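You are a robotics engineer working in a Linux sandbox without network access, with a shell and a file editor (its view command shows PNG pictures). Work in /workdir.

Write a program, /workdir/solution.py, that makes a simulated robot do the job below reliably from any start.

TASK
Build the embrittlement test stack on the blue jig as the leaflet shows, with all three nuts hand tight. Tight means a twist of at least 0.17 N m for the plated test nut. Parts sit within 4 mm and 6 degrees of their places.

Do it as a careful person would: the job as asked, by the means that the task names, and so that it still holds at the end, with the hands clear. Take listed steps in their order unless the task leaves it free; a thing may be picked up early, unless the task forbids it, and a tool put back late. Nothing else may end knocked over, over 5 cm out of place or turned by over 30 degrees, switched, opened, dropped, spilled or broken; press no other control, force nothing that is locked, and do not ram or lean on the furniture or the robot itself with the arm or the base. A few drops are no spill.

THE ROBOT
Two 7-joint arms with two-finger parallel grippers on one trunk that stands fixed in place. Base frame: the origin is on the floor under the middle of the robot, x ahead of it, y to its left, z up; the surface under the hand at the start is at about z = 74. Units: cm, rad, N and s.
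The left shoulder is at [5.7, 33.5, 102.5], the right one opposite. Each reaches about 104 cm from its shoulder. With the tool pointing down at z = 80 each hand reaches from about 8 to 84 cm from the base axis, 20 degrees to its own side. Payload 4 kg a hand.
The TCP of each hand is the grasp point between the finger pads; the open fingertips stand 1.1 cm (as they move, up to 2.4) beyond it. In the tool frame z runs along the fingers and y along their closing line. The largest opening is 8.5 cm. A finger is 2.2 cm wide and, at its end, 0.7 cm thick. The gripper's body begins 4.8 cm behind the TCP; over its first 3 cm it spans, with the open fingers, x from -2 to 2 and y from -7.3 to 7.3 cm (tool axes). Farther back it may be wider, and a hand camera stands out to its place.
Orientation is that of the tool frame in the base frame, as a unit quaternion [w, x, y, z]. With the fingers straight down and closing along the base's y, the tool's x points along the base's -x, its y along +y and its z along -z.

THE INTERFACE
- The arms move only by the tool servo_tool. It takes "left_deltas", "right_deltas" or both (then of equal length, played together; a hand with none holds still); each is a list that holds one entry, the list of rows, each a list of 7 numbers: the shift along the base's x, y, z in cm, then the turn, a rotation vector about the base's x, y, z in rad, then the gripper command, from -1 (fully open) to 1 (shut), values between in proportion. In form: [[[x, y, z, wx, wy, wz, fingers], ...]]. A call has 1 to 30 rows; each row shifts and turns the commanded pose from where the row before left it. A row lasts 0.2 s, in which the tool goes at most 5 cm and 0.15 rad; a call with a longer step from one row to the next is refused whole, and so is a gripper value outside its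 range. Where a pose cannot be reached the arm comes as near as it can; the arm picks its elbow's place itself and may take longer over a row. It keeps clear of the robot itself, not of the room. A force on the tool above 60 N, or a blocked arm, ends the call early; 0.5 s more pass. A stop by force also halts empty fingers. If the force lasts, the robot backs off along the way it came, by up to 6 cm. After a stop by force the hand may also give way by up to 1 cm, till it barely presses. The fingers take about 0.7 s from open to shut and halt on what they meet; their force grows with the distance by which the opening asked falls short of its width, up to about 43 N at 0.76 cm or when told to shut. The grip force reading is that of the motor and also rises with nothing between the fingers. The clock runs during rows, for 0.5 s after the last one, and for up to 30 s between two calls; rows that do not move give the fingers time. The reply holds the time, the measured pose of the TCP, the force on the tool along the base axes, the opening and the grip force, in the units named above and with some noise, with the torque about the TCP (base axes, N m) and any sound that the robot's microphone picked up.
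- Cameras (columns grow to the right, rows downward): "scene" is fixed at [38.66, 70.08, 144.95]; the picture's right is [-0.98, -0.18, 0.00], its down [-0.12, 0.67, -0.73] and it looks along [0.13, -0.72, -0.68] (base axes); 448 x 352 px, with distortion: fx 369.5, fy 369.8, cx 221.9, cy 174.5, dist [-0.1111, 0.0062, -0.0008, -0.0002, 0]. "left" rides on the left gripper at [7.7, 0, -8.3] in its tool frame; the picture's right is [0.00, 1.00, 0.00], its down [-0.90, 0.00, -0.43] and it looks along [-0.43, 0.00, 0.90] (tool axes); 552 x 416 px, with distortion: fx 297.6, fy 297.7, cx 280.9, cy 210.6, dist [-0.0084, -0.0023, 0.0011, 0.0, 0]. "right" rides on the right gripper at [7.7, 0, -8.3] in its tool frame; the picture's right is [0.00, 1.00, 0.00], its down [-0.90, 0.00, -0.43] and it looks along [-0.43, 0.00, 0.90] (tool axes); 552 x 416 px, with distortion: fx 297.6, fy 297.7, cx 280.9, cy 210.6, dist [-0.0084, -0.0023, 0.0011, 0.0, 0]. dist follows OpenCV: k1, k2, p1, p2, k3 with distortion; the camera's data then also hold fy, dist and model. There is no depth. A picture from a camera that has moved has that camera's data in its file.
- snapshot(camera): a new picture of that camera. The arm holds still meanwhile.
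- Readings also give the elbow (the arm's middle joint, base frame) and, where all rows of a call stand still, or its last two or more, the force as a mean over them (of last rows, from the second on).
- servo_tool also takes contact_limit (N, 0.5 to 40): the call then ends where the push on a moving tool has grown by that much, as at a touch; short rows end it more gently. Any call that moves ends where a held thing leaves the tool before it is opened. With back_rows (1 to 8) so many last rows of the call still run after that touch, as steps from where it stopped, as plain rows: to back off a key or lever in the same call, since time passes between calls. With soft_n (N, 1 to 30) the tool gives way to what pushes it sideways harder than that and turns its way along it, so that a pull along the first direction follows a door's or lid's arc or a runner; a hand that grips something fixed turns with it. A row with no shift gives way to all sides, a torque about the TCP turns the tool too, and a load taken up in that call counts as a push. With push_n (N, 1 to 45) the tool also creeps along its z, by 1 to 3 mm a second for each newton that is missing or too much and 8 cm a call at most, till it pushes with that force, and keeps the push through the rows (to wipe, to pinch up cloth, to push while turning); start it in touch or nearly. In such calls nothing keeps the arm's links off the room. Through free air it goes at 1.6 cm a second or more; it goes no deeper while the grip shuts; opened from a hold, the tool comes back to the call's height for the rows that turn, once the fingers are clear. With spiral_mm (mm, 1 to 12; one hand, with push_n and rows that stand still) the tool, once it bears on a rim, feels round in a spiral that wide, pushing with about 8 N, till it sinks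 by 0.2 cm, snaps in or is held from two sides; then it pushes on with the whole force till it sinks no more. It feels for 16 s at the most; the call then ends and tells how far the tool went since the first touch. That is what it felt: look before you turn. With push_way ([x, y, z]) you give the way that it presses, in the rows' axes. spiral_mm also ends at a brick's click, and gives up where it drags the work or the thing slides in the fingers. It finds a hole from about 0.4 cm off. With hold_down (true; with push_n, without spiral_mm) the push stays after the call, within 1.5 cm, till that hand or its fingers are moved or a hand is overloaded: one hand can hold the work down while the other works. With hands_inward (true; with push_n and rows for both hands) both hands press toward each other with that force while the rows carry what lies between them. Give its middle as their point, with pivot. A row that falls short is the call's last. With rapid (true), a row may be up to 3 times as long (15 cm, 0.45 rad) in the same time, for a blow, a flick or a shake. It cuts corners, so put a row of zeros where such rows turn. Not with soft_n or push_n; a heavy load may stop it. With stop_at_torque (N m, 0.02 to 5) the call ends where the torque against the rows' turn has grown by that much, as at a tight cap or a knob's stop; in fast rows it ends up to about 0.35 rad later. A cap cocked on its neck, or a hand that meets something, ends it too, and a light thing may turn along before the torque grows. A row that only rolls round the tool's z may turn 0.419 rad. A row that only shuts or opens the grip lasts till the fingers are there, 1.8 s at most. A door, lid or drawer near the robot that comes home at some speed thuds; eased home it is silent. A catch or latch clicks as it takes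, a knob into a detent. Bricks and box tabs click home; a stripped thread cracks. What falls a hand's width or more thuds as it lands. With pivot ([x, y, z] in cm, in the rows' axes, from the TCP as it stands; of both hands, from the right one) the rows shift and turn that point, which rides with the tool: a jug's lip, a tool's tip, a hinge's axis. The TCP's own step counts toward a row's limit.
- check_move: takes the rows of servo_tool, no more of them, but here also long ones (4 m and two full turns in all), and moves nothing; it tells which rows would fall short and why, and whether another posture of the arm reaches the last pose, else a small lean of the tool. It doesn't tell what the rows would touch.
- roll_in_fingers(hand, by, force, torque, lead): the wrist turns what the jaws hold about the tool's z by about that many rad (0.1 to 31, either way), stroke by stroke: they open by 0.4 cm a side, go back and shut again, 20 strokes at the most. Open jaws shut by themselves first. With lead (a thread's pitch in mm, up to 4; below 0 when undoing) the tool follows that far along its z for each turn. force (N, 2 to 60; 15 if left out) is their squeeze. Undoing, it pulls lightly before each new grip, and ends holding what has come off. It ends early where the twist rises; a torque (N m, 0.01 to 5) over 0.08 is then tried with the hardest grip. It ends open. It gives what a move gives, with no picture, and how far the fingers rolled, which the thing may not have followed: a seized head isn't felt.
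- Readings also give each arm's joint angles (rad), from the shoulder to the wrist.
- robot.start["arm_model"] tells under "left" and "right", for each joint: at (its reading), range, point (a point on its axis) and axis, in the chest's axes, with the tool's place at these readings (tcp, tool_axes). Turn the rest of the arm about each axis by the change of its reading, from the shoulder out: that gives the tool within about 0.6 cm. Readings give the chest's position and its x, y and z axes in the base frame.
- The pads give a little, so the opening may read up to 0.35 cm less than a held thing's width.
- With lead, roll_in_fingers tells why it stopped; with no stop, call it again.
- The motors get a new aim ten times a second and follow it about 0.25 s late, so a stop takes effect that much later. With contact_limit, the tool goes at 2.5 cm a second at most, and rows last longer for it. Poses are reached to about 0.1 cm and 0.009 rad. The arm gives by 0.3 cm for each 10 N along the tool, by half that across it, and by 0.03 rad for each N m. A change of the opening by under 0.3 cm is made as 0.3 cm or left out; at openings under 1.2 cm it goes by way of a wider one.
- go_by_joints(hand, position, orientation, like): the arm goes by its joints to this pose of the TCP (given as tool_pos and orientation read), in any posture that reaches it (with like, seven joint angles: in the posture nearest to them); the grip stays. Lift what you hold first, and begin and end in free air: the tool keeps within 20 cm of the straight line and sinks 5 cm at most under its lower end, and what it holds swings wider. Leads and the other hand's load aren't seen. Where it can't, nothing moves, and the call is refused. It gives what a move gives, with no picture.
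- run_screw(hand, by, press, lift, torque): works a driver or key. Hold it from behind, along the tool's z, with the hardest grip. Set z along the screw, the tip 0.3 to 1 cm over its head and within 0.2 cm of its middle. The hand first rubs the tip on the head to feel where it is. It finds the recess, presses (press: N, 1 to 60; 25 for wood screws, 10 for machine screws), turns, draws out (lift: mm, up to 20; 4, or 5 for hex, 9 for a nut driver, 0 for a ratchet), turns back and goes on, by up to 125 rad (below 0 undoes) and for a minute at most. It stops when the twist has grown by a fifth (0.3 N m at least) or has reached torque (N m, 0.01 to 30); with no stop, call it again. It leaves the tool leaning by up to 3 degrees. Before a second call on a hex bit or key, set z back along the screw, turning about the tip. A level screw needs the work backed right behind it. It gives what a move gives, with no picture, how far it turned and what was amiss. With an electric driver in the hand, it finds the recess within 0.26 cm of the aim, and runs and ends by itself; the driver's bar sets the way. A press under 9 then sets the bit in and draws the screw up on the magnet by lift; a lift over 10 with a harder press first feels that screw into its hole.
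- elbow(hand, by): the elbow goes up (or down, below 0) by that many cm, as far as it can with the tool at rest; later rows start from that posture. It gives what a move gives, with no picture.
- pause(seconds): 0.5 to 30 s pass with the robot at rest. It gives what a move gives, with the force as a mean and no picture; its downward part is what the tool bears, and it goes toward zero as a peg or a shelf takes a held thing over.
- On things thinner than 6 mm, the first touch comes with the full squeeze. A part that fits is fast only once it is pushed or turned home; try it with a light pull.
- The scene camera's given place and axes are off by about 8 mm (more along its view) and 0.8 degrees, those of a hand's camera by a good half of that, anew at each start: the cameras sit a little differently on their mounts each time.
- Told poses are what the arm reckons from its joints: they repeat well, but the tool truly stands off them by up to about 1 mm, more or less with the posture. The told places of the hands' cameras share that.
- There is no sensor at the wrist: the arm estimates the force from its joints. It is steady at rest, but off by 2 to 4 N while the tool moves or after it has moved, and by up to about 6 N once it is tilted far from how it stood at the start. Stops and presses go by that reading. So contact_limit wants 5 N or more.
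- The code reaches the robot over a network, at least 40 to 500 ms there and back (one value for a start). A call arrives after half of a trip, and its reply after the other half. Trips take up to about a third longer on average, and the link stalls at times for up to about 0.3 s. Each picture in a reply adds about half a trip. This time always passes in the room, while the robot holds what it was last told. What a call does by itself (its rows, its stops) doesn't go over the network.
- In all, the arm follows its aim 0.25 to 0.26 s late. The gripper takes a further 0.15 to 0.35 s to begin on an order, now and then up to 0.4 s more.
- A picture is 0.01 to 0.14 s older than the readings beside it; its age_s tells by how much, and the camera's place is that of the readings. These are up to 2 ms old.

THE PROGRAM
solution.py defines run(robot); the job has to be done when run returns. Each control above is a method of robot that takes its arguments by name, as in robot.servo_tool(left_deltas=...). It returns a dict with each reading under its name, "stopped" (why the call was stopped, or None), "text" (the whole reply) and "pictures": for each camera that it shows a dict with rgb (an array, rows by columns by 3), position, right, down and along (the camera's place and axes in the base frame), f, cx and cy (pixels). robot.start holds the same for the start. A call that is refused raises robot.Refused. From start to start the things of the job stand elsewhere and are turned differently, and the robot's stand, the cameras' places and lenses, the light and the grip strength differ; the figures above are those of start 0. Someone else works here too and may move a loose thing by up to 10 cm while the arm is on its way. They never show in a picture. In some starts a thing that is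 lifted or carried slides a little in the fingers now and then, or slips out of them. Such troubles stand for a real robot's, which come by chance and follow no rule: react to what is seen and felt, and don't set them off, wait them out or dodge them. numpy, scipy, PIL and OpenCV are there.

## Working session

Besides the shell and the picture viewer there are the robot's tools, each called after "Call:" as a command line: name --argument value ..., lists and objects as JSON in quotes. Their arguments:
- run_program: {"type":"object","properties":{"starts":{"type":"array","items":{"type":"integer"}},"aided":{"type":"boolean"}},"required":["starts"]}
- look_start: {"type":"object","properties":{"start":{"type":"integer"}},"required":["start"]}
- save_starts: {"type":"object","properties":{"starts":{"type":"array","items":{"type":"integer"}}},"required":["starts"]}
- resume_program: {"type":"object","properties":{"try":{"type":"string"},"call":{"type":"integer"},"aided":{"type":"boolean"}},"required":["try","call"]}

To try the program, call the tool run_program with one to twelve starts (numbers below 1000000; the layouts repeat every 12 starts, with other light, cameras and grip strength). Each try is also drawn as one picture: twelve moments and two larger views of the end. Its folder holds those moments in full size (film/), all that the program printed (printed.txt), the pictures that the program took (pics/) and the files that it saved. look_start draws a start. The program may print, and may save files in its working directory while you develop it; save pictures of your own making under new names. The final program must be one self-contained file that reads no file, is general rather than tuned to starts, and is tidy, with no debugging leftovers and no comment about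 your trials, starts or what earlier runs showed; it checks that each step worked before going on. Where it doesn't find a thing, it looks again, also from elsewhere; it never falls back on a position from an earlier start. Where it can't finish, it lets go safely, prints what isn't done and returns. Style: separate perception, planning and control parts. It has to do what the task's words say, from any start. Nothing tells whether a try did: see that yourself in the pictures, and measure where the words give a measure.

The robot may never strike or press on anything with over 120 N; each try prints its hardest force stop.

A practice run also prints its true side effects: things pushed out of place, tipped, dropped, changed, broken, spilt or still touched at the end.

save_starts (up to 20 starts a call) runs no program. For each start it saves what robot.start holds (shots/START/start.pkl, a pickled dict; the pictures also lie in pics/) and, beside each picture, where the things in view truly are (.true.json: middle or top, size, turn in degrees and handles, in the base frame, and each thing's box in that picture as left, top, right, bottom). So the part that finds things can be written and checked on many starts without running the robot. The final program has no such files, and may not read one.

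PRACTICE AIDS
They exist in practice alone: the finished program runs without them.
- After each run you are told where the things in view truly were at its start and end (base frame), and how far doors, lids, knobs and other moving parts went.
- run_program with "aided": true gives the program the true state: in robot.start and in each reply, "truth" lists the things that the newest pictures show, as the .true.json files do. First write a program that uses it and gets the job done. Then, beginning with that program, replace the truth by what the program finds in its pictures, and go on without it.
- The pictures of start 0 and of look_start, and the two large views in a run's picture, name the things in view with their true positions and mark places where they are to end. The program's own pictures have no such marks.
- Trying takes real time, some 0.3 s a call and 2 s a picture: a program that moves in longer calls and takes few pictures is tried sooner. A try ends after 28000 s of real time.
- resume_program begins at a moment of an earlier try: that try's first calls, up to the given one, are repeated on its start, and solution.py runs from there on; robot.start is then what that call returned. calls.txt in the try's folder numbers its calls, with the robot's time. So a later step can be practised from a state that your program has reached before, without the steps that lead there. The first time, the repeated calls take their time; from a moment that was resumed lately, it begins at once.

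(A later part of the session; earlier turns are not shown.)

```bash
cd /workdir && cat src/f_plan.py
```

```text
# ======================================================================================
# Planning
# ======================================================================================

SIDES = {"left": 1, "right": -1}
DOWN = np.diag([-1.0, 1.0, -1.0])       # fingers down, closing along y
FLIP = Pose(R=np.diag([1.0, -1.0, -1.0]))
OPEN = 8.5
BOLT_TOP = 7.95                         # above the middle of the jig


def attitude(yaw, lean):
    """Tool axes from the turn about the vertical and the rotation that then leans the tool."""
    return rot(lean) @ rot(UP * yaw) @ DOWN


class Reach:
    """Where one arm can put its tool, and how it gets there without winding up its wrist."""

    def __init__(self, start, side):
        model = start["arm_model"][side]
        shoulder, elbow, wrist = np.array(model["point"])[1::2]
        self.side, self.sign = side, SIDES[side]
        self.shoulder = start["chest position"] + shoulder @ np.array(start["chest axes"])
        self.upper, self.fore, self.hand = norm(elbow - shoulder), norm(wrist - elbow), norm(model["tcp"] - wrist)

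    def span(self, tool):
        """From the shoulder to the wrist."""
        return tool.p - self.hand * tool.axis - self.shoulder

    def slack(self, tool):
        return self.upper + self.fore - norm(self.span(tool))

    def wrist(self, tool):
        """Twist of the forearm, bend of the wrist and spin of the last joint, when the elbow is up."""
        span = self.span(tool)
        length, hinge = norm(span), unit(cross(UP, span))
        dip = np.arccos(np.clip((self.fore ** 2 + length ** 2 - self.upper ** 2) / (2 * self.fore * length), -1, 1))
        forearm = rot(hinge * dip) @ span
        knuckle = cross(forearm, tool.axis)
        x, y, _ = knuckle @ tool.R
        spin = (self.sign * np.arctan2(-x, y) + 0.6) % (2 * np.pi) - 0.6
        return angle_between(hinge, knuckle), angle_between(forearm, tool.axis), spin

    def angles(self, tool):
        """The lean, and the yaw as it lies within the last joint's travel."""
        lean = unit(cross(tool.axis, UP)) * angle_between(tool.axis, -UP)
        about = bearing(self.span(tool)) + self.sign * self.wrist(tool)[2]
        return lean, about + wrap(bearing(-rot(-lean) @ tool.R[:, 0]) - about)

    def strain(self, tool, lift=0.0):
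        """How awkward a pose is, with the room to lift the tool from it; infinite out of reach."""
        slack = min(self.slack(tool), self.slack(tool.raised(lift)) + 0.3)
        if slack < 1.2 or norm(self.span(tool)) < 32:
            return np.inf
        twist, bend, spin = np.divide(self.wrist(tool), DEG)
        if not (twist < 100 and 15 < bend < 110 and 10 < spin < 310):
            return np.inf
        return (0.3 * max(0, 5 - slack) + 0.03 * max(0, twist - 50) + 0.05 * max(0, 35 - bend)
                + 0.04 * max(0, 35 - spin, spin - 285) + 0.002 * spin)

    def within(self, tool):
        """The pose, drawn toward the shoulder if it lies too far out."""
        inward = -unit(self.span(tool) * [1, 1, 0])
        return tool.shifted(inward * 1.2 * max(0, 0.9 - self.slack(tool)))

    def path(self, waypoints, step, turn):
        """Poses along the waypoints, from the first to the last, evenly spaced and at most a step and a turn apart."""
        marks = []
        for i, pose in enumerate(waypoints):
            lean, yaw = self.angles(pose)
            if i and waypoints[i - 1].angle_to(pose) < 0.45:
                yaw = marks[-1][3] + wrap(yaw - marks[-1][3])
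            marks.append(np.r_[pose.p, yaw, lean])
        legs = [max(norm(leg[:3]) / step, (abs(leg[3]) + norm(leg[4:])) / turn, 1e-6) for leg in np.diff(marks, axis=0)]
        times = np.r_[0, np.cumsum(legs)]
        even = np.linspace(0, times[-1], int(times[-1]) + 2)
        return [Pose(mark[:3], attitude(mark[3], mark[4:]))
                for mark in np.transpose([np.interp(even, times, column) for column in np.transpose(marks)])]


class Room:
    """The obstacles near a place."""

    def __init__(self, world, centre, reach, but=None):
        def near(points):
            return points[np.linalg.norm(points[:, :2] - centre[:2], axis=1) < reach + 0.8 * (points[:, 2] - world.table)]
        things = world.around(centre, reach + 8, but) + world.stands + [world.board]
        self.world = world
        self.hard = near(np.vstack([thing.skin for thing in things]))
        self.soft = near(world.hull.points)

    def headroom(self, tool, gap):
        """Height of the hand above the table or the board."""
        corners = tool(hand_corners(gap))
        return float(np.min(corners[:, 2] - self.world.ground(corners, 0.1)))

    def clearance(self, tool, gap, load=None, cloth_too=False):
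        points = np.vstack([self.hard, self.soft]) if cloth_too else self.hard
        points = tool.local(points)
        points = points[points[:, 2] < (5 if load is None else 14)]
        if not len(points):
            return 3.0
        nearest = hand_distance(points, gap).min()
        if load is not None:
            nearest = min(nearest, load.shape.distance(load.pose.local(points)).min())
        return min(float(nearest), 3.0)

    def cloth_cost(self, tool, gap):
        """Grows with the cloth that the hand would push into or have between its fingers."""
        points = tool.local(self.soft)
        points = points[points[:, 2] < 3.5]
        if not len(points):
            return 0.0
        pinched = (np.abs(points[:, 0]) < 1.7) & (np.abs(points[:, 1]) < gap / 2 + 1.2) & (points[:, 2] > -2)
        return 1.2 * np.sqrt(np.sum(hand_distance(points, gap) < 0.5) + 6 * np.sum(pinched))

    def cloth_in_sight(self, eye, target):
        sight = unit(eye - target)
        rel = self.soft - target
        return bool(np.any((rel @ sight > 1.5) & (np.linalg.norm(np.cross(rel, sight), axis=1) < 0.7)))


def lowest(tool, gap, load=None):
    """Height of the lowest point of the hand and what it holds."""
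    points = hand_corners(gap) if load is None else np.vstack([hand_corners(gap), load.pose(load.shape.corners)])
    return float(tool(points)[:, 2].min())


def route(reach, world, start, goal, gap, load):
    """Waypoints from one tool pose to another: up, across, and down.

    An empty hand stays above everything that could stand on the table. A part is carried no higher
    than what is known to be in its way.
    """
    low = load is not None and not world.misses("bolt")
    floor = world.table + 4.8 if low else world.jig.p[2] + BOLT_TOP + 1.3
    room = Room(world, (start.p + goal.p) / 2, norm(goal.p - start.p) / 2 + 12)
    poses = reach.path([start, goal], 3.0, 0.3)
    heights = []
    for pose in poses:
        least = max(0, floor - lowest(pose, gap, load))
        lifts = (lift for lift in least + np.arange(0, 18, 1.0)
                 if room.clearance(reach.within(pose.raised(lift)), gap, load, cloth_too=True) > 1.2)
        heights.append(pose.p[2] + (least if pose in (poses[0], poses[-1]) else next(lifts, least + 18)))
    heights = ndimage.maximum_filter1d(heights, 3)
    steps = np.abs(np.subtract.outer(*[np.arange(len(poses))] * 2))
    heights = np.max(heights - (2.5 if load else 0.5) * steps, 1)
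    return [reach.within(pose.raised(height - pose.p[2])) for pose, height in zip(poses, heights)] + [goal]


def viewpoint(reach, world, start, target, distance, taken=(), spin=None):
    """A tool pose that has the target in the middle of the picture, from a side not yet taken."""
    outward = bearing(target - reach.shoulder)
    room = Room(world, target, distance)
    yaw_now = reach.angles(start)[1]
    options = []
    for farther, lean, turn in itertools.product((0, 4, 9, 15), (0, 12, 24), range(30, 301, 30)):
        yaw = outward + reach.sign * turn * DEG
        R = attitude(yaw, heading(outward - np.pi / 2) * lean * DEG)
        sight = -R @ MOUNT.axis
        tool = Pose(target + (distance + farther) * sight - R @ MOUNT.p, R)
        cost = reach.strain(tool) + 0.15 * farther + 0.03 * lean
        cost += 0.2 * abs(yaw - yaw_now) if spin is None else 0.03 * abs(turn - spin)
        cost += sum(8 * max(0, 1 - angle_between(sight, old - target) / 0.55) for old in taken)
        if cost < np.inf and lowest(tool, OPEN) > world.table + 10.5:
            options.append((cost + 3 * room.cloth_in_sight(tool(MOUNT.p), target), tool))
    for _, tool in sorted(options, key=lambda option: option[0]):
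        if room.clearance(tool, OPEN, cloth_too=True) > 1.5:
            return tool
    return None


# A way to hold a kind of thing: the place on its axis, how far the fingertips go beyond it, the
# stretch of the axis along which it can be pinched, its width there, the closing directions
# (degrees from its x axis) and a cost.
Hold = namedtuple("Hold", "z depth low high width turns cost")
ALL_ROUND, FLATS, CORNERS = range(0, 360, 15), range(0, 360, 60), range(30, 360, 60)
HOLDS = {
    "bolt": [Hold(2.5, 1.15, -2.7, 3.6, 1.6, ALL_ROUND, 0), Hold(0.8, 1.0, -2.7, 3.6, 1.6, ALL_ROUND, 0.6),
             Hold(-1.3, 1.0, -2.7, 3.6, 1.6, ALL_ROUND, 1.2), Hold(-3.4, 0.9, -3.75, -2.75, 2.4, FLATS, 2),
             Hold(-3.4, 0.9, -3.75, -2.75, 2.77, CORNERS, 2.5)],
    "plate": [Hold(0, 0.42, -0.5, 0.5, 4.0, (90, 270), 0)],
    "sleeve": [Hold(0, 0.65, -1.25, 1.25, 2.9, ALL_ROUND, 0), Hold(0, -0.15, -1.25, 1.25, 2.9, ALL_ROUND, 0.8)],
    "washer": [Hold(0, 0.32, -0.2, 0.2, 3.2, ALL_ROUND, 0)],
    "nut": [Hold(0, 0.45, -0.75, 0.75, 2.4, FLATS, 0), Hold(0, 0.0, -0.75, 0.75, 2.4, FLATS, 1.5),
            Hold(0, 0.45, -0.75, 0.75, 2.77, CORNERS, 1), Hold(0, 0.0, -0.75, 0.75, 2.77, CORNERS, 2.5)],
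}
SLANTS = [0] + [side * angle for angle in (5, 10, 15, 22, 30, *range(40, 141, 10)) for side in (-1, 1)]
SEAT_TURNS = {"bolt": FLATS, "plate": (0, 180)}
SEAT_SLANT = {"nut": 4, "washer": 12}   # degrees between the tool and the axis; 18 for the others
LET_GO_TILT = {"bolt": 3, "sleeve": 14}  # degrees from which a thing falls onto its foot; 24 for the others
DETOUR = 6.0                            # cost of setting a thing down to take it anew

Grasp = namedtuple("Grasp", "reach tool opening width load")
Placing = namedtuple("Placing", "cost seat goal")


def upright_in_hand(load):
    """The same held thing, with its axis toward the wrist if both its ends are alike."""
    return load.at(load.pose @ FLIP) if load.kind != "bolt" and load.pose.axis[2] > 0 else load


def can_seat(load):
    """Whether a thing is held straight enough to go onto the stack."""
    load = upright_in_hand(load)
    on_flats = abs(wrap(bearing(load.pose.R[1]), np.pi / 3)) < 0.15
    return angle_between(load.pose.axis, -UP) < SEAT_SLANT.get(load.kind, 18) * DEG and (on_flats or load.kind != "nut")


def hover_height(world, goal, load):
    """How far above its goal a thing is held to be looked at: just clear of the bolts."""
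    return world.jig.p[2] + BOLT_TOP + 1.6 - load.at(goal).skin[:, 2].min()


class Placer:
    """Chooses where a held thing goes: into one of the free seats, or to a clear spot on the table."""

    def __init__(self, world, seats, spoilt=()):
        self.world, self.seats = world, seats
        self.at_jig = Room(world, world.jig.p, 16)
        spots = world.board.pose(at_height(grid(3.0, 18, 4.6) + [0, -22], -0.5))
        middle = spots.mean(0)
        self.at_spots = Room(world, middle, 35)
        taken = np.vstack([self.at_spots.hard, self.at_spots.soft, *spoilt])
        free = cKDTree(taken[:, :2]).query(spots[:, :2])[0]
        merit = np.minimum(free, 9) - 0.08 * np.abs(spots[:, 1])
        self.spots = [spots[merit.argmax()]]
        self.spots.append(spots[np.argmax(merit - 20 * (np.linalg.norm(spots - self.spots[0], axis=1) < 8))])

    def seatings(self, reach, load):
        for seat in self.seats if can_seat(load) else ():
            lift = hover_height(self.world, seat.pose, load)
            for turn in SEAT_TURNS.get(load.kind, ALL_ROUND):
                goal = seat.pose @ Pose(R=rot(UP * turn * DEG))
                yield Placing(reach.strain(goal @ load.pose.inverse(), lift), seat, goal)

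    def set_downs(self, reach, load):
        held = DOWN @ load.pose.R
        slant = angle_between(held[:, 2], UP)
        hinge = unit(cross(UP, held[:, 2]))
        most = LET_GO_TILT.get(load.kind, 24) * DEG
        tilts = [(0, 0)] + [(share * most, 1.5 * share) for share in (0.5, 1) if slant > 0.5]
        if slant > 0.7 and load.kind in ("bolt", "sleeve", "nut"):
            tilts.append((RESTS[load.kind][1][0] * DEG, 1.3 * DETOUR))
        for tilt, cost in tilts:
            if abs(tilt - slant) < 58 * DEG:
                R = rot(hinge * (tilt - slant)) @ held
                foot = (load.shape.corners @ R.T)[:, 2].min()
                for spot, turn in itertools.product(self.spots, range(0, 360, 30)):
                    goal = Pose(spot - UP * foot, rot(UP * turn * DEG) @ R)
                    strain = reach.strain(goal @ load.pose.inverse(), 9)
                    yield Placing(DETOUR + cost + 2 * abs(tilt - slant) ** 2 + strain, None, goal)

    def placings(self, reach, load, width):
        """The ways to put a thing (upright in the hand) down, the cheapest first."""
        gap = width + 1.0
        for options in (self.seatings, self.set_downs):
            for placing in sorted((p for p in options(reach, load) if p.cost < np.inf), key=lambda p: p.cost):
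                room = self.at_jig if placing.seat else self.at_spots
                tool = (placing.goal @ load.pose.inverse()).raised(0.6)
                if room.headroom(tool, gap) > 0 and room.clearance(tool, gap, None if placing.seat else load) > 0.05:
                    yield placing


def grip_poses(thing):
    """Tool poses that pinch a thing, each with its hold and a cost."""
    axis = thing.pose.axis
    for hold in HOLDS[thing.kind]:
        if thing.kind == "bolt" and axis[2] > 0.7 and hold.z < 2:
            continue
        first = thing.pose.R[:, 0] if hold.turns is not ALL_ROUND or axis[2] > 0.99 else unit(cross(axis, UP))
        for turn in hold.turns:
            closing = rot(axis * turn * DEG) @ first
            roll = abs(np.arcsin(np.clip(closing[2], -1, 1))) / DEG
            for slant in SLANTS if roll < (36 if hold.turns is not ALL_ROUND else 20) else ():
                along = rot(closing * slant * DEG) @ -axis
                lean = angle_between(along, -UP) / DEG
                if lean < 58:
                    tcp = thing.p + hold.z * axis + (hold.depth - fingertip(hold.width)) * along
                    tool = Pose(tcp, np.array([cross(closing, along), closing, along]).T)
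                    yield tool, hold, hold.cost + 0.04 * lean + 0.05 * roll


def way_out(tool):
    """The most upward direction in which the fingers can slide past a thing."""
    closing = tool.R[:, 1]
    return unit(UP - closing[2] * closing)


def workable_grasp(reach, room, thing, tool, hold):
    """The grasp at this pose, kept off the table, and its cost; None if it can't be made."""
    out = way_out(tool)
    least = 0.12 if thing.kind in ("washer", "plate") else 0.25
    tool = tool.shifted(out * max(0, least - room.headroom(tool, hold.width)) / out[2])
    load = thing.at(tool.inverse() @ thing.pose)
    line = load.pose(np.outer(np.linspace(hold.low, hold.high, 40), UP))
    pinched = np.mean((np.abs(line[:, 0]) < 1.1) & (line[:, 2] < fingertip(hold.width))) * (hold.high - hold.low)
    share = pinched / min(hold.high - hold.low, 1.6)
    if share < 0.45 or hand_distance(load.skin, hold.width + 0.5).min() < 0.08:
        return None
    options = []
    for spare, cost in ((1.8, 0), (1.2, 0.3), (0.7, 1.2)):
        opening = hold.width + spare
        clear = room.clearance(tool, opening)
        if clear > 0.1 and room.headroom(tool, opening) > 0.1:
            cost += 4 * max(0, 0.6 - clear) + 4 * max(0, 0.8 - share) + room.cloth_cost(tool, opening)
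            options.append((cost, Grasp(reach, tool, opening, hold.width, load)))
    return min(options, key=lambda option: option[0], default=None)


def grasps(reaches, world, thing, placer, failed=()):
    """Grasps of a thing with the best placing that each allows, the cheapest first."""
    room, order, queue = Room(world, thing.p, 14, thing), itertools.count(), []
    for tool, hold, cost in grip_poses(thing):
        detour = 0 if can_seat(thing.at(tool.inverse() @ thing.pose)) else DETOUR
        cost += sum(3 for old in failed if norm(old.p - tool.p) < 2 and old.angle_to(tool) < 0.4)
        for reach in reaches:
            total = cost + reach.strain(tool, 9) + 0.01 * abs(thing.p[1] - reach.shoulder[1])
            if total < np.inf:
                queue.append((total + detour, next(order), "pose", detour, (reach, room, thing, tool, hold)))
    heapq.heapify(queue)
    while queue:
        cost, _, stage, detour, item = heapq.heappop(queue)
        if stage == "pose":
            option = workable_grasp(*item)
            if option:
                heapq.heappush(queue, (cost + option[0], next(order), "grasp", detour, option[1]))
        elif stage == "grasp":
            placing = next(placer.placings(item.reach, upright_in_hand(item.load), item.width), None)
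            if placing:
                heapq.heappush(queue, (cost - detour + placing.cost, next(order), "whole", 0, (item, placing)))
        else:
            yield item
```

```bash
cd /workdir && cat src/g_control.py src/h_job.py
```

```text
# ======================================================================================
# Control
# ======================================================================================

class Mishap(Exception):
    """A step went wrong and can be tried anew."""


class GiveUp(Exception):
    """The job can't be finished."""


class Arm:
    """One arm with its gripper and its camera."""

    POSTURE = [-0.7, 0.5, -1.0, 1.6, 0.45, 1.3, 1.8]    # elbow up and out, the wrist unwound
    SHUT = 0.0

    def __init__(self, robot, side):
        self.robot, self.side = robot, side
        self.reach, self.camera = Reach(robot.start, side), Camera()
        self.rest = Pose([27, 44 * SIDES[side], 106], attitude(0.9 * SIDES[side], np.zeros(3)))
        self.load, self.width = None, None      # the held thing in the tool frame, and its width
        self.lost_at = None                     # where a held thing last left the hand
        self.read(robot.start)
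        self.opening = min(self.gap, OPEN)

    def read(self, reply):
        w, x, y, z = reply[f"{self.side}_orientation"]
        self.pose = Pose(reply[f"{self.side}_tool_pos"], Rotation.from_quat([x, y, z, w]).as_matrix())
        self.gap, self.joints = reply[f"{self.side}_finger_gap"], np.array(reply[f"{self.side}_joint angles"])
        self.elbow = np.array(reply[f"{self.side}_elbow"])

    def call(self, control, **arguments):
        """Runs one control of the robot; a held thing has to be there still afterwards."""
        try:
            reply = getattr(self.robot, control)(**arguments)
        except self.robot.Refused as reason:
            raise Mishap(f"{control} was refused: {reason}") from reason
        self.read(reply)
        if self.load and (self.gap < self.width - 0.75 or "left the tool" in (reply["stopped"] or "")):
            kind, self.lost_at, self.load = self.load.kind, self.pose(self.load.p), None
            raise Mishap(f"the {kind} slipped out of the {self.side} hand")
        return reply

    def rows(self, waypoints, step, turn):
        poses = self.reach.path(waypoints, step, turn)
        fingers = 1 - 2 * self.opening / OPEN
        return [[*map(float, b.p - a.p), *map(float, rotvec(b.R @ a.R.T)), fingers] for a, b in zip(poses, poses[1:])]

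    def still(self, count):
        return [[0.0] * 6 + [1 - 2 * self.opening / OPEN]] * count

    def play(self, rows, **options):
        """Plays rows in as many calls as they need; tells why they were stopped, if they were."""
        for i in range(0, len(rows), 30):
            stopped = self.call("servo_tool", **{f"{self.side}_deltas": [rows[i:i + 30]]}, **options)["stopped"]
            if stopped:
                return stopped
        return None

    def can_follow(self, *waypoints):
        rows = self.rows([self.pose, *waypoints], 12, 0.6)
        try:
            return not any("fall short" in key for key in self.robot.check_move(**{f"{self.side}_deltas": [rows[:30]]}))
        except self.robot.Refused:
            return False

    def run(self, rows):
        """Plays rows through free air, and keeps the elbow well above the table."""
        rows = rows + self.still(1)
        for i in range(0, len(rows), 30):
            stopped = self.play(rows[i:i + 30])
            if self.elbow[2] < self.reach.shoulder[2] - 2:
                self.call("elbow", hand=self.side, by=20.0)
            if stopped:
                raise Mishap(f"the {self.side} arm was stopped: {stopped}")

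    def move(self, goal, step=4.0):
        self.run(self.rows([self.pose, goal], step, 0.135))

    def feel(self, *waypoints, force=8.0):
        """Goes slowly, till the last waypoint or a touch; tells whether it touched."""
        legs = itertools.pairwise([self.pose, *waypoints])
        return bool(self.play([row for leg in legs for row in self.rows(leg, 0.35, 0.03)], contact_limit=force))

    def route(self, world, goal, start=None):
        return route(self.reach, world, start or self.pose, goal, max(self.gap, self.opening), self.load)

    def travel(self, world, goal):
        """Goes by a free way; the way up at its start and the way down at its end are kept straight."""
        up, *across, over, goal = self.route(world, goal)
        step = 2.5 if self.load else 4.5
        legs = [[self.pose, up], [up, *across, over], [over, goal]]
        self.run([row for leg in legs if norm(leg[0].p - leg[-1].p) + leg[0].angle_to(leg[-1]) > 1e-3
                  for row in self.rows(leg, step, 0.135)])

    def arrive(self, world, goal):
        """Travels to a pose that has to be met."""
        self.travel(world, goal)
        if norm(self.pose.p - goal.p) > 0.8 or self.pose.angle_to(goal) > 0.06:
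            raise Mishap(f"the {self.side} arm fell short")

    def set_fingers(self, opening):
        self.opening = opening
        self.play(self.still(3))

    def let_go(self, spare=1.2):
        self.load = None
        self.set_fingers(min(self.gap + spare, OPEN))

    def find_hole(self):
        """Feels round on a rim for the hole, then presses in; tells whether it felt the hole."""
        return "sank" in (self.play(self.still(3), push_n=10.0, spiral_mm=5.0, push_way=[0.0, 0.0, -1.0]) or "")

    def screw(self, torque):
        """Turns what is between the fingers clockwise for a while; tells whether the torque was reached."""
        self.load = None
        reply = self.call("roll_in_fingers", hand=self.side, by=31.0, force=20.0, torque=torque, lead=2.0)
        self.opening = self.gap
        return "torque asked" in (reply["stopped"] or "")

    def look(self, known=None):
        picture = self.robot.snapshot(camera=self.side)["pictures"][self.side]
        if self.load and known is not None:
            known = known + [self.load.at(self.pose @ self.load.pose)]
        return View(picture, self.camera, self.pose.p, self.gap, known)

    def go_by_joints(self, goal):
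        x, y, z, w = map(float, Rotation.from_matrix(goal.R).as_quat())
        self.call("go_by_joints", hand=self.side, position=list(map(float, goal.p)), orientation=[w, x, y, z],
                  like=self.POSTURE)

    def park(self, world):
        """Goes out of the other arm's way, and back into its usual posture."""
        if norm(self.pose.p - self.rest.p) > 3:
            self.travel(world, self.rest)
        if np.abs(self.joints - self.POSTURE).max() > 1.2:
            self.go_by_joints(self.rest)


# ======================================================================================
# The job
# ======================================================================================

Layer = namedtuple("Layer", "name kind slots height")   # height of its middle above the jig's middle
LAYERS = [
    Layer("the bolts", "bolt", SLOTS, 4.2), Layer("the lower plate", "plate", (0,), 1.95),
    Layer("the sleeves", "sleeve", SLOTS, 3.7), Layer("the upper plate", "plate", (0,), 5.45),
    Layer("the washers", "washer", SLOTS, 6.15), Layer("the nuts", "nut", SLOTS, 7.1),
]
TORQUE = 0.38       # N m: hand tight, and well over the 0.17 asked


class Job:
    def __init__(self, robot):
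        self.arms = {side: Arm(robot, side) for side in SIDES}
        self.world = None
        self.working = None         # the arm that is not parked
        self.lead = None            # where the part that was last handled is likely to be
        self.picked_at = None       # the tool's pose when it took the held part
        self.failed_grasps, self.vain_searches = [], 0
        self.unseen_at = None       # where a part could not be made out from above the grasp

    def use(self, arm):
        if self.working not in (None, arm):
            self.working.park(self.world)
        self.working = arm
        return arm

    # ---- looking ----

    def look_at(self, arm, target, distance, taken=(), spin=None):
        """A list with the view of a target, or an empty one where the arm can't get to see it."""
        tool = viewpoint(arm.reach, self.world, arm.pose, target, distance, taken, spin)
        if tool is None:
            return []
        self.use(arm).opening = OPEN
        arm.travel(self.world, tool)
        return [arm.look(self.world.coloured())]

    def nearest_arm(self, point):
        return min(self.arms.values(), key=lambda arm: norm(point - arm.reach.shoulder) - 8 * (arm is self.working))

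    def examine(self, point, wanted, distance=22.0, reach=12.0, taken=()):
        """Looks at a place from two sides and brings the world up to date there."""
        arm, views = self.nearest_arm(point), []
        for _ in range(2):
            views += self.look_at(arm, point, distance, [*taken, *(view.pose.p for view in views)])
        if views:
            self.world.review(views, point, reach, wanted)
        return views

    def spot_jig(self):
        for x, y, height, yaw in ((46, 6, 104, 0.0), (50, -6, 102, 0.4), (42, 16, 108, 0.0), (56, 8, 102, 1.2)):
            for arm in self.arms.values():
                arm.opening = OPEN
                arm.move(Pose([x, y * arm.reach.sign, height], attitude(yaw * arm.reach.sign, np.zeros(3))))
                jig = find_jig(arm.look())
                if jig:
                    self.working = arm
                    return jig
                arm.move(arm.rest)
        raise GiveUp("the blue jig is not to be seen")

    def sight_jig(self, arm):
        """Views of the jig from all round with a freshly calibrated camera, and the jig that they show."""
        attempts = []
        for farther in (0, 4, -2):
            arm.camera, views = Camera(), []
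            for distance, spin in ((27, 30), (22, 120), (25, 210), (22, 300), (22, 60)):
                views += self.look_at(arm, self.world.jig.p + 1.3 * UP, distance + farther, spin=spin)
            jig = calibrate(views, self.world.jig)
            attempts.append((min(judge(jig, [view]).score for view in views), jig, views))
            if attempts[-1][0] > 1.05:
                break
        _, jig, views = max(attempts, key=lambda attempt: attempt[0])
        arm.camera = views[0].camera
        return jig, views

    def measure_jig(self, arm):
        """Calibrates an arm's camera on the jig, whose height it takes by a light touch."""
        jig, views = self.sight_jig(arm)
        touches = [Pose(jig.pose([slot * PITCH / 2, 0, 1.3 + fingertip(0)]), attitude(jig.pose.yaw + turn, np.zeros(3)))
                   for slot in (-1, 1) for turn in (-np.pi / 2, np.pi / 2)]
        touch = min(touches, key=lambda tool: arm.reach.strain(tool, 9))
        if arm.reach.strain(touch, 9) < np.inf:
            arm.opening = arm.SHUT
            arm.arrive(self.world, touch.raised(2.2))
            if arm.feel(touch.raised(-1.5), force=7.0) and arm.pose.p[2] < touch.p[2] + 1.5:
                jig = calibrate(views, jig.at(jig.pose.raised(arm.pose.p[2] - touch.p[2])), height_known=True)
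            arm.move(touch.raised(8))
        return jig, views

    def sweep(self, arm, distance, spins, shift=0.0):
        """Views of an arm's half of the table."""
        places = [(-21, 10), (3, 8), (3, 26), (1, 44), (-20, 36)]
        views = []
        for (back, along), spin in zip(places, itertools.cycle(spins)):
            target = self.world.board.pose([-arm.reach.sign * (along + shift), back, 0.5])
            views += self.look_at(arm, target, distance, spin=spin)
        return views

    def survey(self):
        """Finds the jig, calibrates both cameras and finds all the loose things."""
        for arm in self.arms.values():
            arm.go_by_joints(arm.rest)
        self.world = World(self.spot_jig())
        jigs, views = [], []
        for arm in sorted(self.arms.values(), key=lambda arm: arm is not self.working):
            jig, close_views = self.measure_jig(arm)
            jigs.append(jig.pose)
            self.world = World(jig)
            views += close_views + self.sweep(arm, 33, (30, 90, 30, 60, 120))
        middle = Pose(np.mean([jig.p for jig in jigs], 0), rot(UP * np.mean([jig.yaw for jig in jigs])))
        self.world = World(Thing("jig", middle))
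        self.world.leaflet = find_leaflet(self.world.leaflet, [view.afresh(None) for view in views])
        views = [view.afresh(self.world.coloured()) for view in views]
        self.world.hull.carve(views)
        self.world.discover(views)

    def search_near(self, kind, place):
        """Looks about a place, ever wider, till no part of a kind is missing."""
        taken = []
        for distance in (25, 31, 38):
            if self.world.misses(kind):
                taken += [view.pose.p for view in self.examine(place, kind, distance, distance - 8, taken)]

    def candidates(self, kind):
        """Parts of a kind, each freshly seen from close by; the whole table is searched when none is left."""
        def urgency(thing):
            return self.world.lies_on_jig(thing), self.lead is not None and norm(thing.p - self.lead) < 12

        def confirmed():
            examined = []
            while waiting := [t for t in self.world.loose(kind) if all(norm(t.p - p) > 1.5 for p in examined)]:
                place = max(waiting, key=urgency).p
                self.examine(place, kind)
                found = [t for t in self.world.loose(kind) if norm(t.p - place) < 2.5][:1]
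                examined += [place] + [t.p for t in found]
                if not found:
                    self.lead = place
                    self.search_near(kind, place)
                yield from found

        yield from confirmed()
        for distance, spins, shift in ((33, (120, 30), 0), (26, (60, 150), -6), (26, (210, 30), 5)):
            for arm in sorted(self.arms.values(), key=lambda arm: arm is not self.working):
                views = self.sweep(arm, distance, spins, shift)
                self.world.hull.carve(views)
                self.world.discover(views)
                self.world.find_fallen(kind, views)
                yield from confirmed()

    # ---- handling ----

    def choose_grasp(self, kind, seats):
        reaches = [arm.reach for arm in self.arms.values()]
        for thing in self.candidates(kind):
            options = grasps(reaches, self.world, thing, Placer(self.world, seats), self.failed_grasps)
            for grasp, placing in itertools.islice(options, 25):
                arm = self.use(self.arms[grasp.reach.side])
                there = (placing.goal @ upright_in_hand(grasp.load).pose.inverse()).raised(4)
                if arm.can_follow(*arm.route(self.world, grasp.tool), *arm.route(self.world, there, grasp.tool)):
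                    return arm, thing, grasp
        self.lead, self.vain_searches = self.world.jig.p, self.vain_searches + 1
        raise (Mishap if self.vain_searches < 2 else GiveUp)(f"no {kind} is to be found within reach")

    def pick(self, arm, thing, grasp):
        self.lead = thing.p
        out = way_out(grasp.tool)
        clear = max(thing.skin[:, 2].max() + 0.6 - lowest(grasp.tool, grasp.opening), 1.0) / out[2]
        arm.opening = grasp.opening
        arm.arrive(self.world, grasp.tool.shifted(out * (clear + 2)))
        view, others = arm.look(self.world.coloured()), self.world.around(thing.p, 8, thing)
        seen = judge(fit(thing, [view], firmness([0.15, 0.15, 0.005], [1e-4, 1e-4, 0.02]), others), [view], others)
        if seen.score < 0.55 or Trace(view, thing, others).share < 0.3:
            if self.unseen_at is None or norm(self.unseen_at - thing.p) > 0.5:
                self.unseen_at = thing.p
                raise Mishap(f"the {thing.kind} is not to be seen where it was")
            seen = thing
        tool = seen.pose @ grasp.load.pose.inverse()
        self.failed_grasps.append(grasp.tool)
        arm.move(tool.shifted(out * clear))
        if arm.feel(tool.shifted(out * (clear - 0.2)), tool) and norm(arm.pose.p - tool.p) > 0.35:
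            raise Mishap(f"the fingers met something beside the {thing.kind}")
        arm.set_fingers(arm.SHUT)
        if abs(arm.gap - grasp.width) > 0.45:
            arm.set_fingers(grasp.opening)
            raise Mishap(f"the fingers did not close on the {thing.kind}")
        self.failed_grasps.pop()
        self.world.take(thing)
        held = arm.pose.inverse() @ seen.pose
        arm.load = upright_in_hand(thing.at(Pose(held.p * [1, 0, 1], grasp.load.pose.R)))
        arm.width, self.picked_at = arm.gap, arm.pose
        arm.move(arm.pose.shifted(out * 2.5), step=1.0)

    def carry(self, arm, seats, spoilt):
        """Chooses where the held thing goes, and carries it to just above there; None if it can go nowhere."""
        for placing in itertools.islice(Placer(self.world, seats, spoilt).placings(arm.reach, arm.load, arm.width), 15):
            tool = placing.goal @ arm.load.pose.inverse()
            hover = tool.raised(hover_height(self.world, placing.goal, arm.load) if placing.seat else 4)
            if arm.can_follow(*arm.route(self.world, hover), tool):
                arm.arrive(self.world, hover)
                return placing
        return None

    def present(self, arm, seats, spoilt):
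        """Carries the held thing to its place and sees how it sits in the fingers; chooses anew if it has slid."""
        placing, view = self.carry(arm, seats, spoilt), None
        for _ in range(3):
            if not placing:
                break
            view, before = arm.look(self.world.coloured()), arm.load.pose
            arm.load = upright_in_hand(in_hand(view, arm.load))
            spun = placing.seat and arm.load.pose.angle_to(before) > 10 * DEG
            if norm(arm.load.p - before.p) < 0.6 and angle_between(arm.load.pose.axis, before.axis) < 4 * DEG and not spun:
                break
            placing = self.carry(arm, seats, spoilt)
        return placing, view

    def set_down(self, arm, goal):
        """Stands the held thing on the table, unless it meets something higher; tells whether it did."""
        held = arm.pose @ arm.load.pose
        goal = Pose(goal.p, swing(held.axis, goal.axis) @ held.R)
        tool = goal @ arm.load.pose.inverse()
        arm.move(tool.raised(1.5), step=1.5)
        arm.feel(tool.raised(self.world.table - lowest(tool, arm.gap) - 0.1), force=7.0)
        if arm.pose.p[2] > tool.p[2] + 1.0:
            arm.move(tool.raised(4), step=1.5)
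            return False
        self.release(arm, goal)
        return True

    def put_back(self, arm):
        """Returns the held thing to where it was taken from."""
        arm.travel(self.world, self.picked_at.raised(2.5))
        arm.feel(self.picked_at, force=7.0)
        self.release(arm, arm.pose @ arm.load.pose)

    def release(self, arm, pose):
        """Leaves the held thing lying loose at this pose."""
        thing = Thing(arm.load.kind, pose, score=1.0)
        self.world.things.append(thing)
        self.lead = thing.p
        arm.let_go(1.8)
        arm.move(arm.pose.raised(thing.skin[:, 2].max() + 1.5 - lowest(arm.pose, arm.opening)), step=2.0)

    def insert(self, arm, goal, view):
        """Lowers the held thing into its pocket or over its bolts; tells whether it went in."""
        kind, world = arm.load.kind, self.world
        hiding = [arm.load.at(view.tool @ arm.load.pose)] + [t for t in world.around(goal.p, 12) if t in world.things]
        goal = goal.shifted(common_shift([world.jig, *world.stack], view, hiding))
        if kind == "nut":
            goal = goal.raised(NUT_RUN)
        rim = world.jig.p[2] + (1.3 if kind == "bolt" else BOLT_TOP) - arm.load.at(goal).skin[:, 2].min()
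        tool = goal @ arm.load.pose.inverse()

        def short():
            return arm.pose.p[2] - tool.p[2]

        arm.move(tool.raised(rim + 0.7), step=1.5)
        arm.feel(tool.raised(rim + 0.5), tool.raised(-0.5))
        found = short() > max(rim - 0.6, 0.22) and arm.find_hole()
        if 0.5 < short() < rim - 0.6:
            arm.feel(arm.pose.raised(-short() - 0.5), force=16.0)
        if short() < max(rim - 0.8, 0.6 if found else 0.3):
            return True
        arm.move(arm.pose.raised(rim + 1.5 - short()), step=1.0)
        return False

    def deliver(self, arm, seats):
        """Puts the held thing into a seat, which is returned, or else sets it down to be taken anew."""
        spoilt, refusals = [], 0
        while len(spoilt) < 3:
            placing, view = self.present(arm, seats, spoilt)
            if not placing:
                break
            if placing.seat:
                if self.insert(arm, placing.goal, view):
                    return placing.seat
                refusals += 1
                if refusals > 1:
                    raise Mishap(f"the {arm.load.kind} does not go into its place")
            elif self.set_down(arm, placing.goal):
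                return None
            else:
                spoilt.append(placing.goal.p)
        self.failed_grasps.append(self.picked_at)
        self.put_back(arm)
        return None

    def rise(self, arm):
        """Lifts the hand straight up, till it is clear of the bolts."""
        lift = self.world.jig.p[2] + BOLT_TOP + 1.5 - lowest(arm.pose, arm.opening)
        if lift > 0:
            arm.move(arm.reach.within(arm.pose.raised(lift)), step=2.0)

    def tighten(self, arm):
        """Runs the nut between the fingers down its bolt, till it is tight."""
        if not any(arm.screw(TORQUE) for _ in range(5)):
            raise Mishap("the nut did not come tight")

    def retighten(self, nut):
        """Takes hold of a nut that is on its bolt already, and tightens it."""
        options = [(arm.reach.strain(tool, 9), arm, tool) for arm in self.arms.values()
                   for tool, hold, cost in grip_poses(nut) if hold is HOLDS["nut"][0] and cost < 0.1]
        _, arm, tool = min(options, key=lambda option: option[0])
        self.use(arm).opening = 3.8
        arm.arrive(self.world, tool.raised(3))
        arm.feel(tool.raised(2.8), tool)
        self.tighten(arm)
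        self.rise(arm)

    def confirm(self, arm, seat):
        """Looks at a seat, from up to three sides; a part that sits in it joins the stack."""
        views = []
        for _ in range(3):
            views += self.look_at(arm, seat.p, 20, [view.pose.p for view in views])
            part = in_seat(seat, views, self.world.around(seat.p, 10))
            if part and abs(part.p[2] - seat.p[2]) < 0.35:
                self.world.seat(seat, part)
                return
        raise Mishap(f"the {seat.kind} does not sit as it should")

    def add_part(self, kind, seats):
        """Brings one part into its seat, or at least a step nearer to it."""
        arm, thing, grasp = self.choose_grasp(kind, seats)
        self.pick(arm, thing, grasp)
        seat = self.deliver(arm, seats)
        if seat:
            self.lead = seat.p
            if kind == "nut":
                self.tighten(arm)
            else:
                arm.let_go()
            self.rise(arm)
            self.confirm(arm, seat)
            self.lead = None

    def free_hand(self):
        """Gets the working hand empty and clear of everything."""
        arm = self.working
        if arm.load:
            self.deliver(arm, [])
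        elif arm.lost_at is not None:
            self.lead, arm.lost_at = np.r_[arm.lost_at[:2], self.world.table + 1.5], None
        self.rise(arm)

    def inspect_stack(self, kind):
        """Looks whether a part has fallen into a seat by itself, or a bolt has been knocked out of its pocket."""
        world, arm, views = self.world, self.nearest_arm(self.world.jig.p), []
        for _ in range(2):
            views += self.look_at(arm, world.jig.p + 4 * UP, 23, [view.pose.p for view in views])
        for seat in self.free_seats(self.layer()):
            part = in_seat(seat, views, world.around(seat.p, 10))
            if part and kind == "nut":
                self.retighten(part)
                self.confirm(self.working, seat)
            elif part and abs(part.p[2] - seat.p[2]) < 0.35:
                world.seat(seat, part)
        if self.lead is not None:
            self.search_near(kind, self.lead)
        if all(t.kind == "bolt" for t in world.stack) and not any(map(world.lies_on_jig, world.things)):
            world.stack = [t for t in world.stack if judge(t, views, world.around(t.p, 10, t)).score > 0.35]

    def recover(self, kind):
        """After a mishap, finds out where the part has got to, and whether the stack is still as it was."""
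        hand_was_at = self.working.pose.p
        self.free_hand()
        if any(p is not None and norm((p - self.world.jig.p)[:2]) < 14 for p in (hand_was_at, self.lead)):
            self.inspect_stack(kind)
        elif self.lead is not None:
            self.search_near(kind, self.lead)

    def free_seats(self, layer):
        seats = [Thing(layer.kind, self.world.jig.pose @ Pose([slot * PITCH, 0, layer.height])) for slot in layer.slots]
        return [seat for seat in seats if not self.world.is_filled(seat)]

    def to_do(self):
        return [layer for layer in LAYERS if not self.world or self.free_seats(layer)]

    def layer(self):
        return self.to_do()[0]

    def prepare(self):
        for _ in range(3):
            try:
                return self.survey()
            except Mishap as mishap:
                print(f"Looking anew: {mishap}")
                self.withdraw()
        raise GiveUp("the table could not be surveyed")

    def build(self):
        """Adds one part after the other, in the leaflet's order."""
        steps, troubled = Counter(), False
        while self.to_do():
            layer = self.layer()
            steps[layer] += 1
            if steps[layer] > 14 + 8 * len(layer.slots):
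                raise GiveUp(f"too many attempts at {layer.name} failed")
            try:
                if troubled:
                    self.recover(layer.kind)
                else:
                    self.add_part(layer.kind, self.free_seats(layer))
                troubled = False
            except Mishap as mishap:
                print(f"Trying anew: {mishap}")
                troubled = True

    def withdraw(self):
        """Lets go of anything held, and takes both hands away."""
        try:
            if self.world and self.working:
                self.free_hand()
                self.working.park(self.world)
        except Mishap as mishap:
            print(f"The hands could not be taken away: {mishap}")


def run(robot):
    job = Job(robot)
    try:
        job.prepare()
        job.build()
        print("The stack is built and its three nuts are tight.")
    except (GiveUp, Mishap) as reason:
        print(f"Not done: {', '.join(layer.name for layer in job.to_do())} ({reason})")
    job.withdraw()
```

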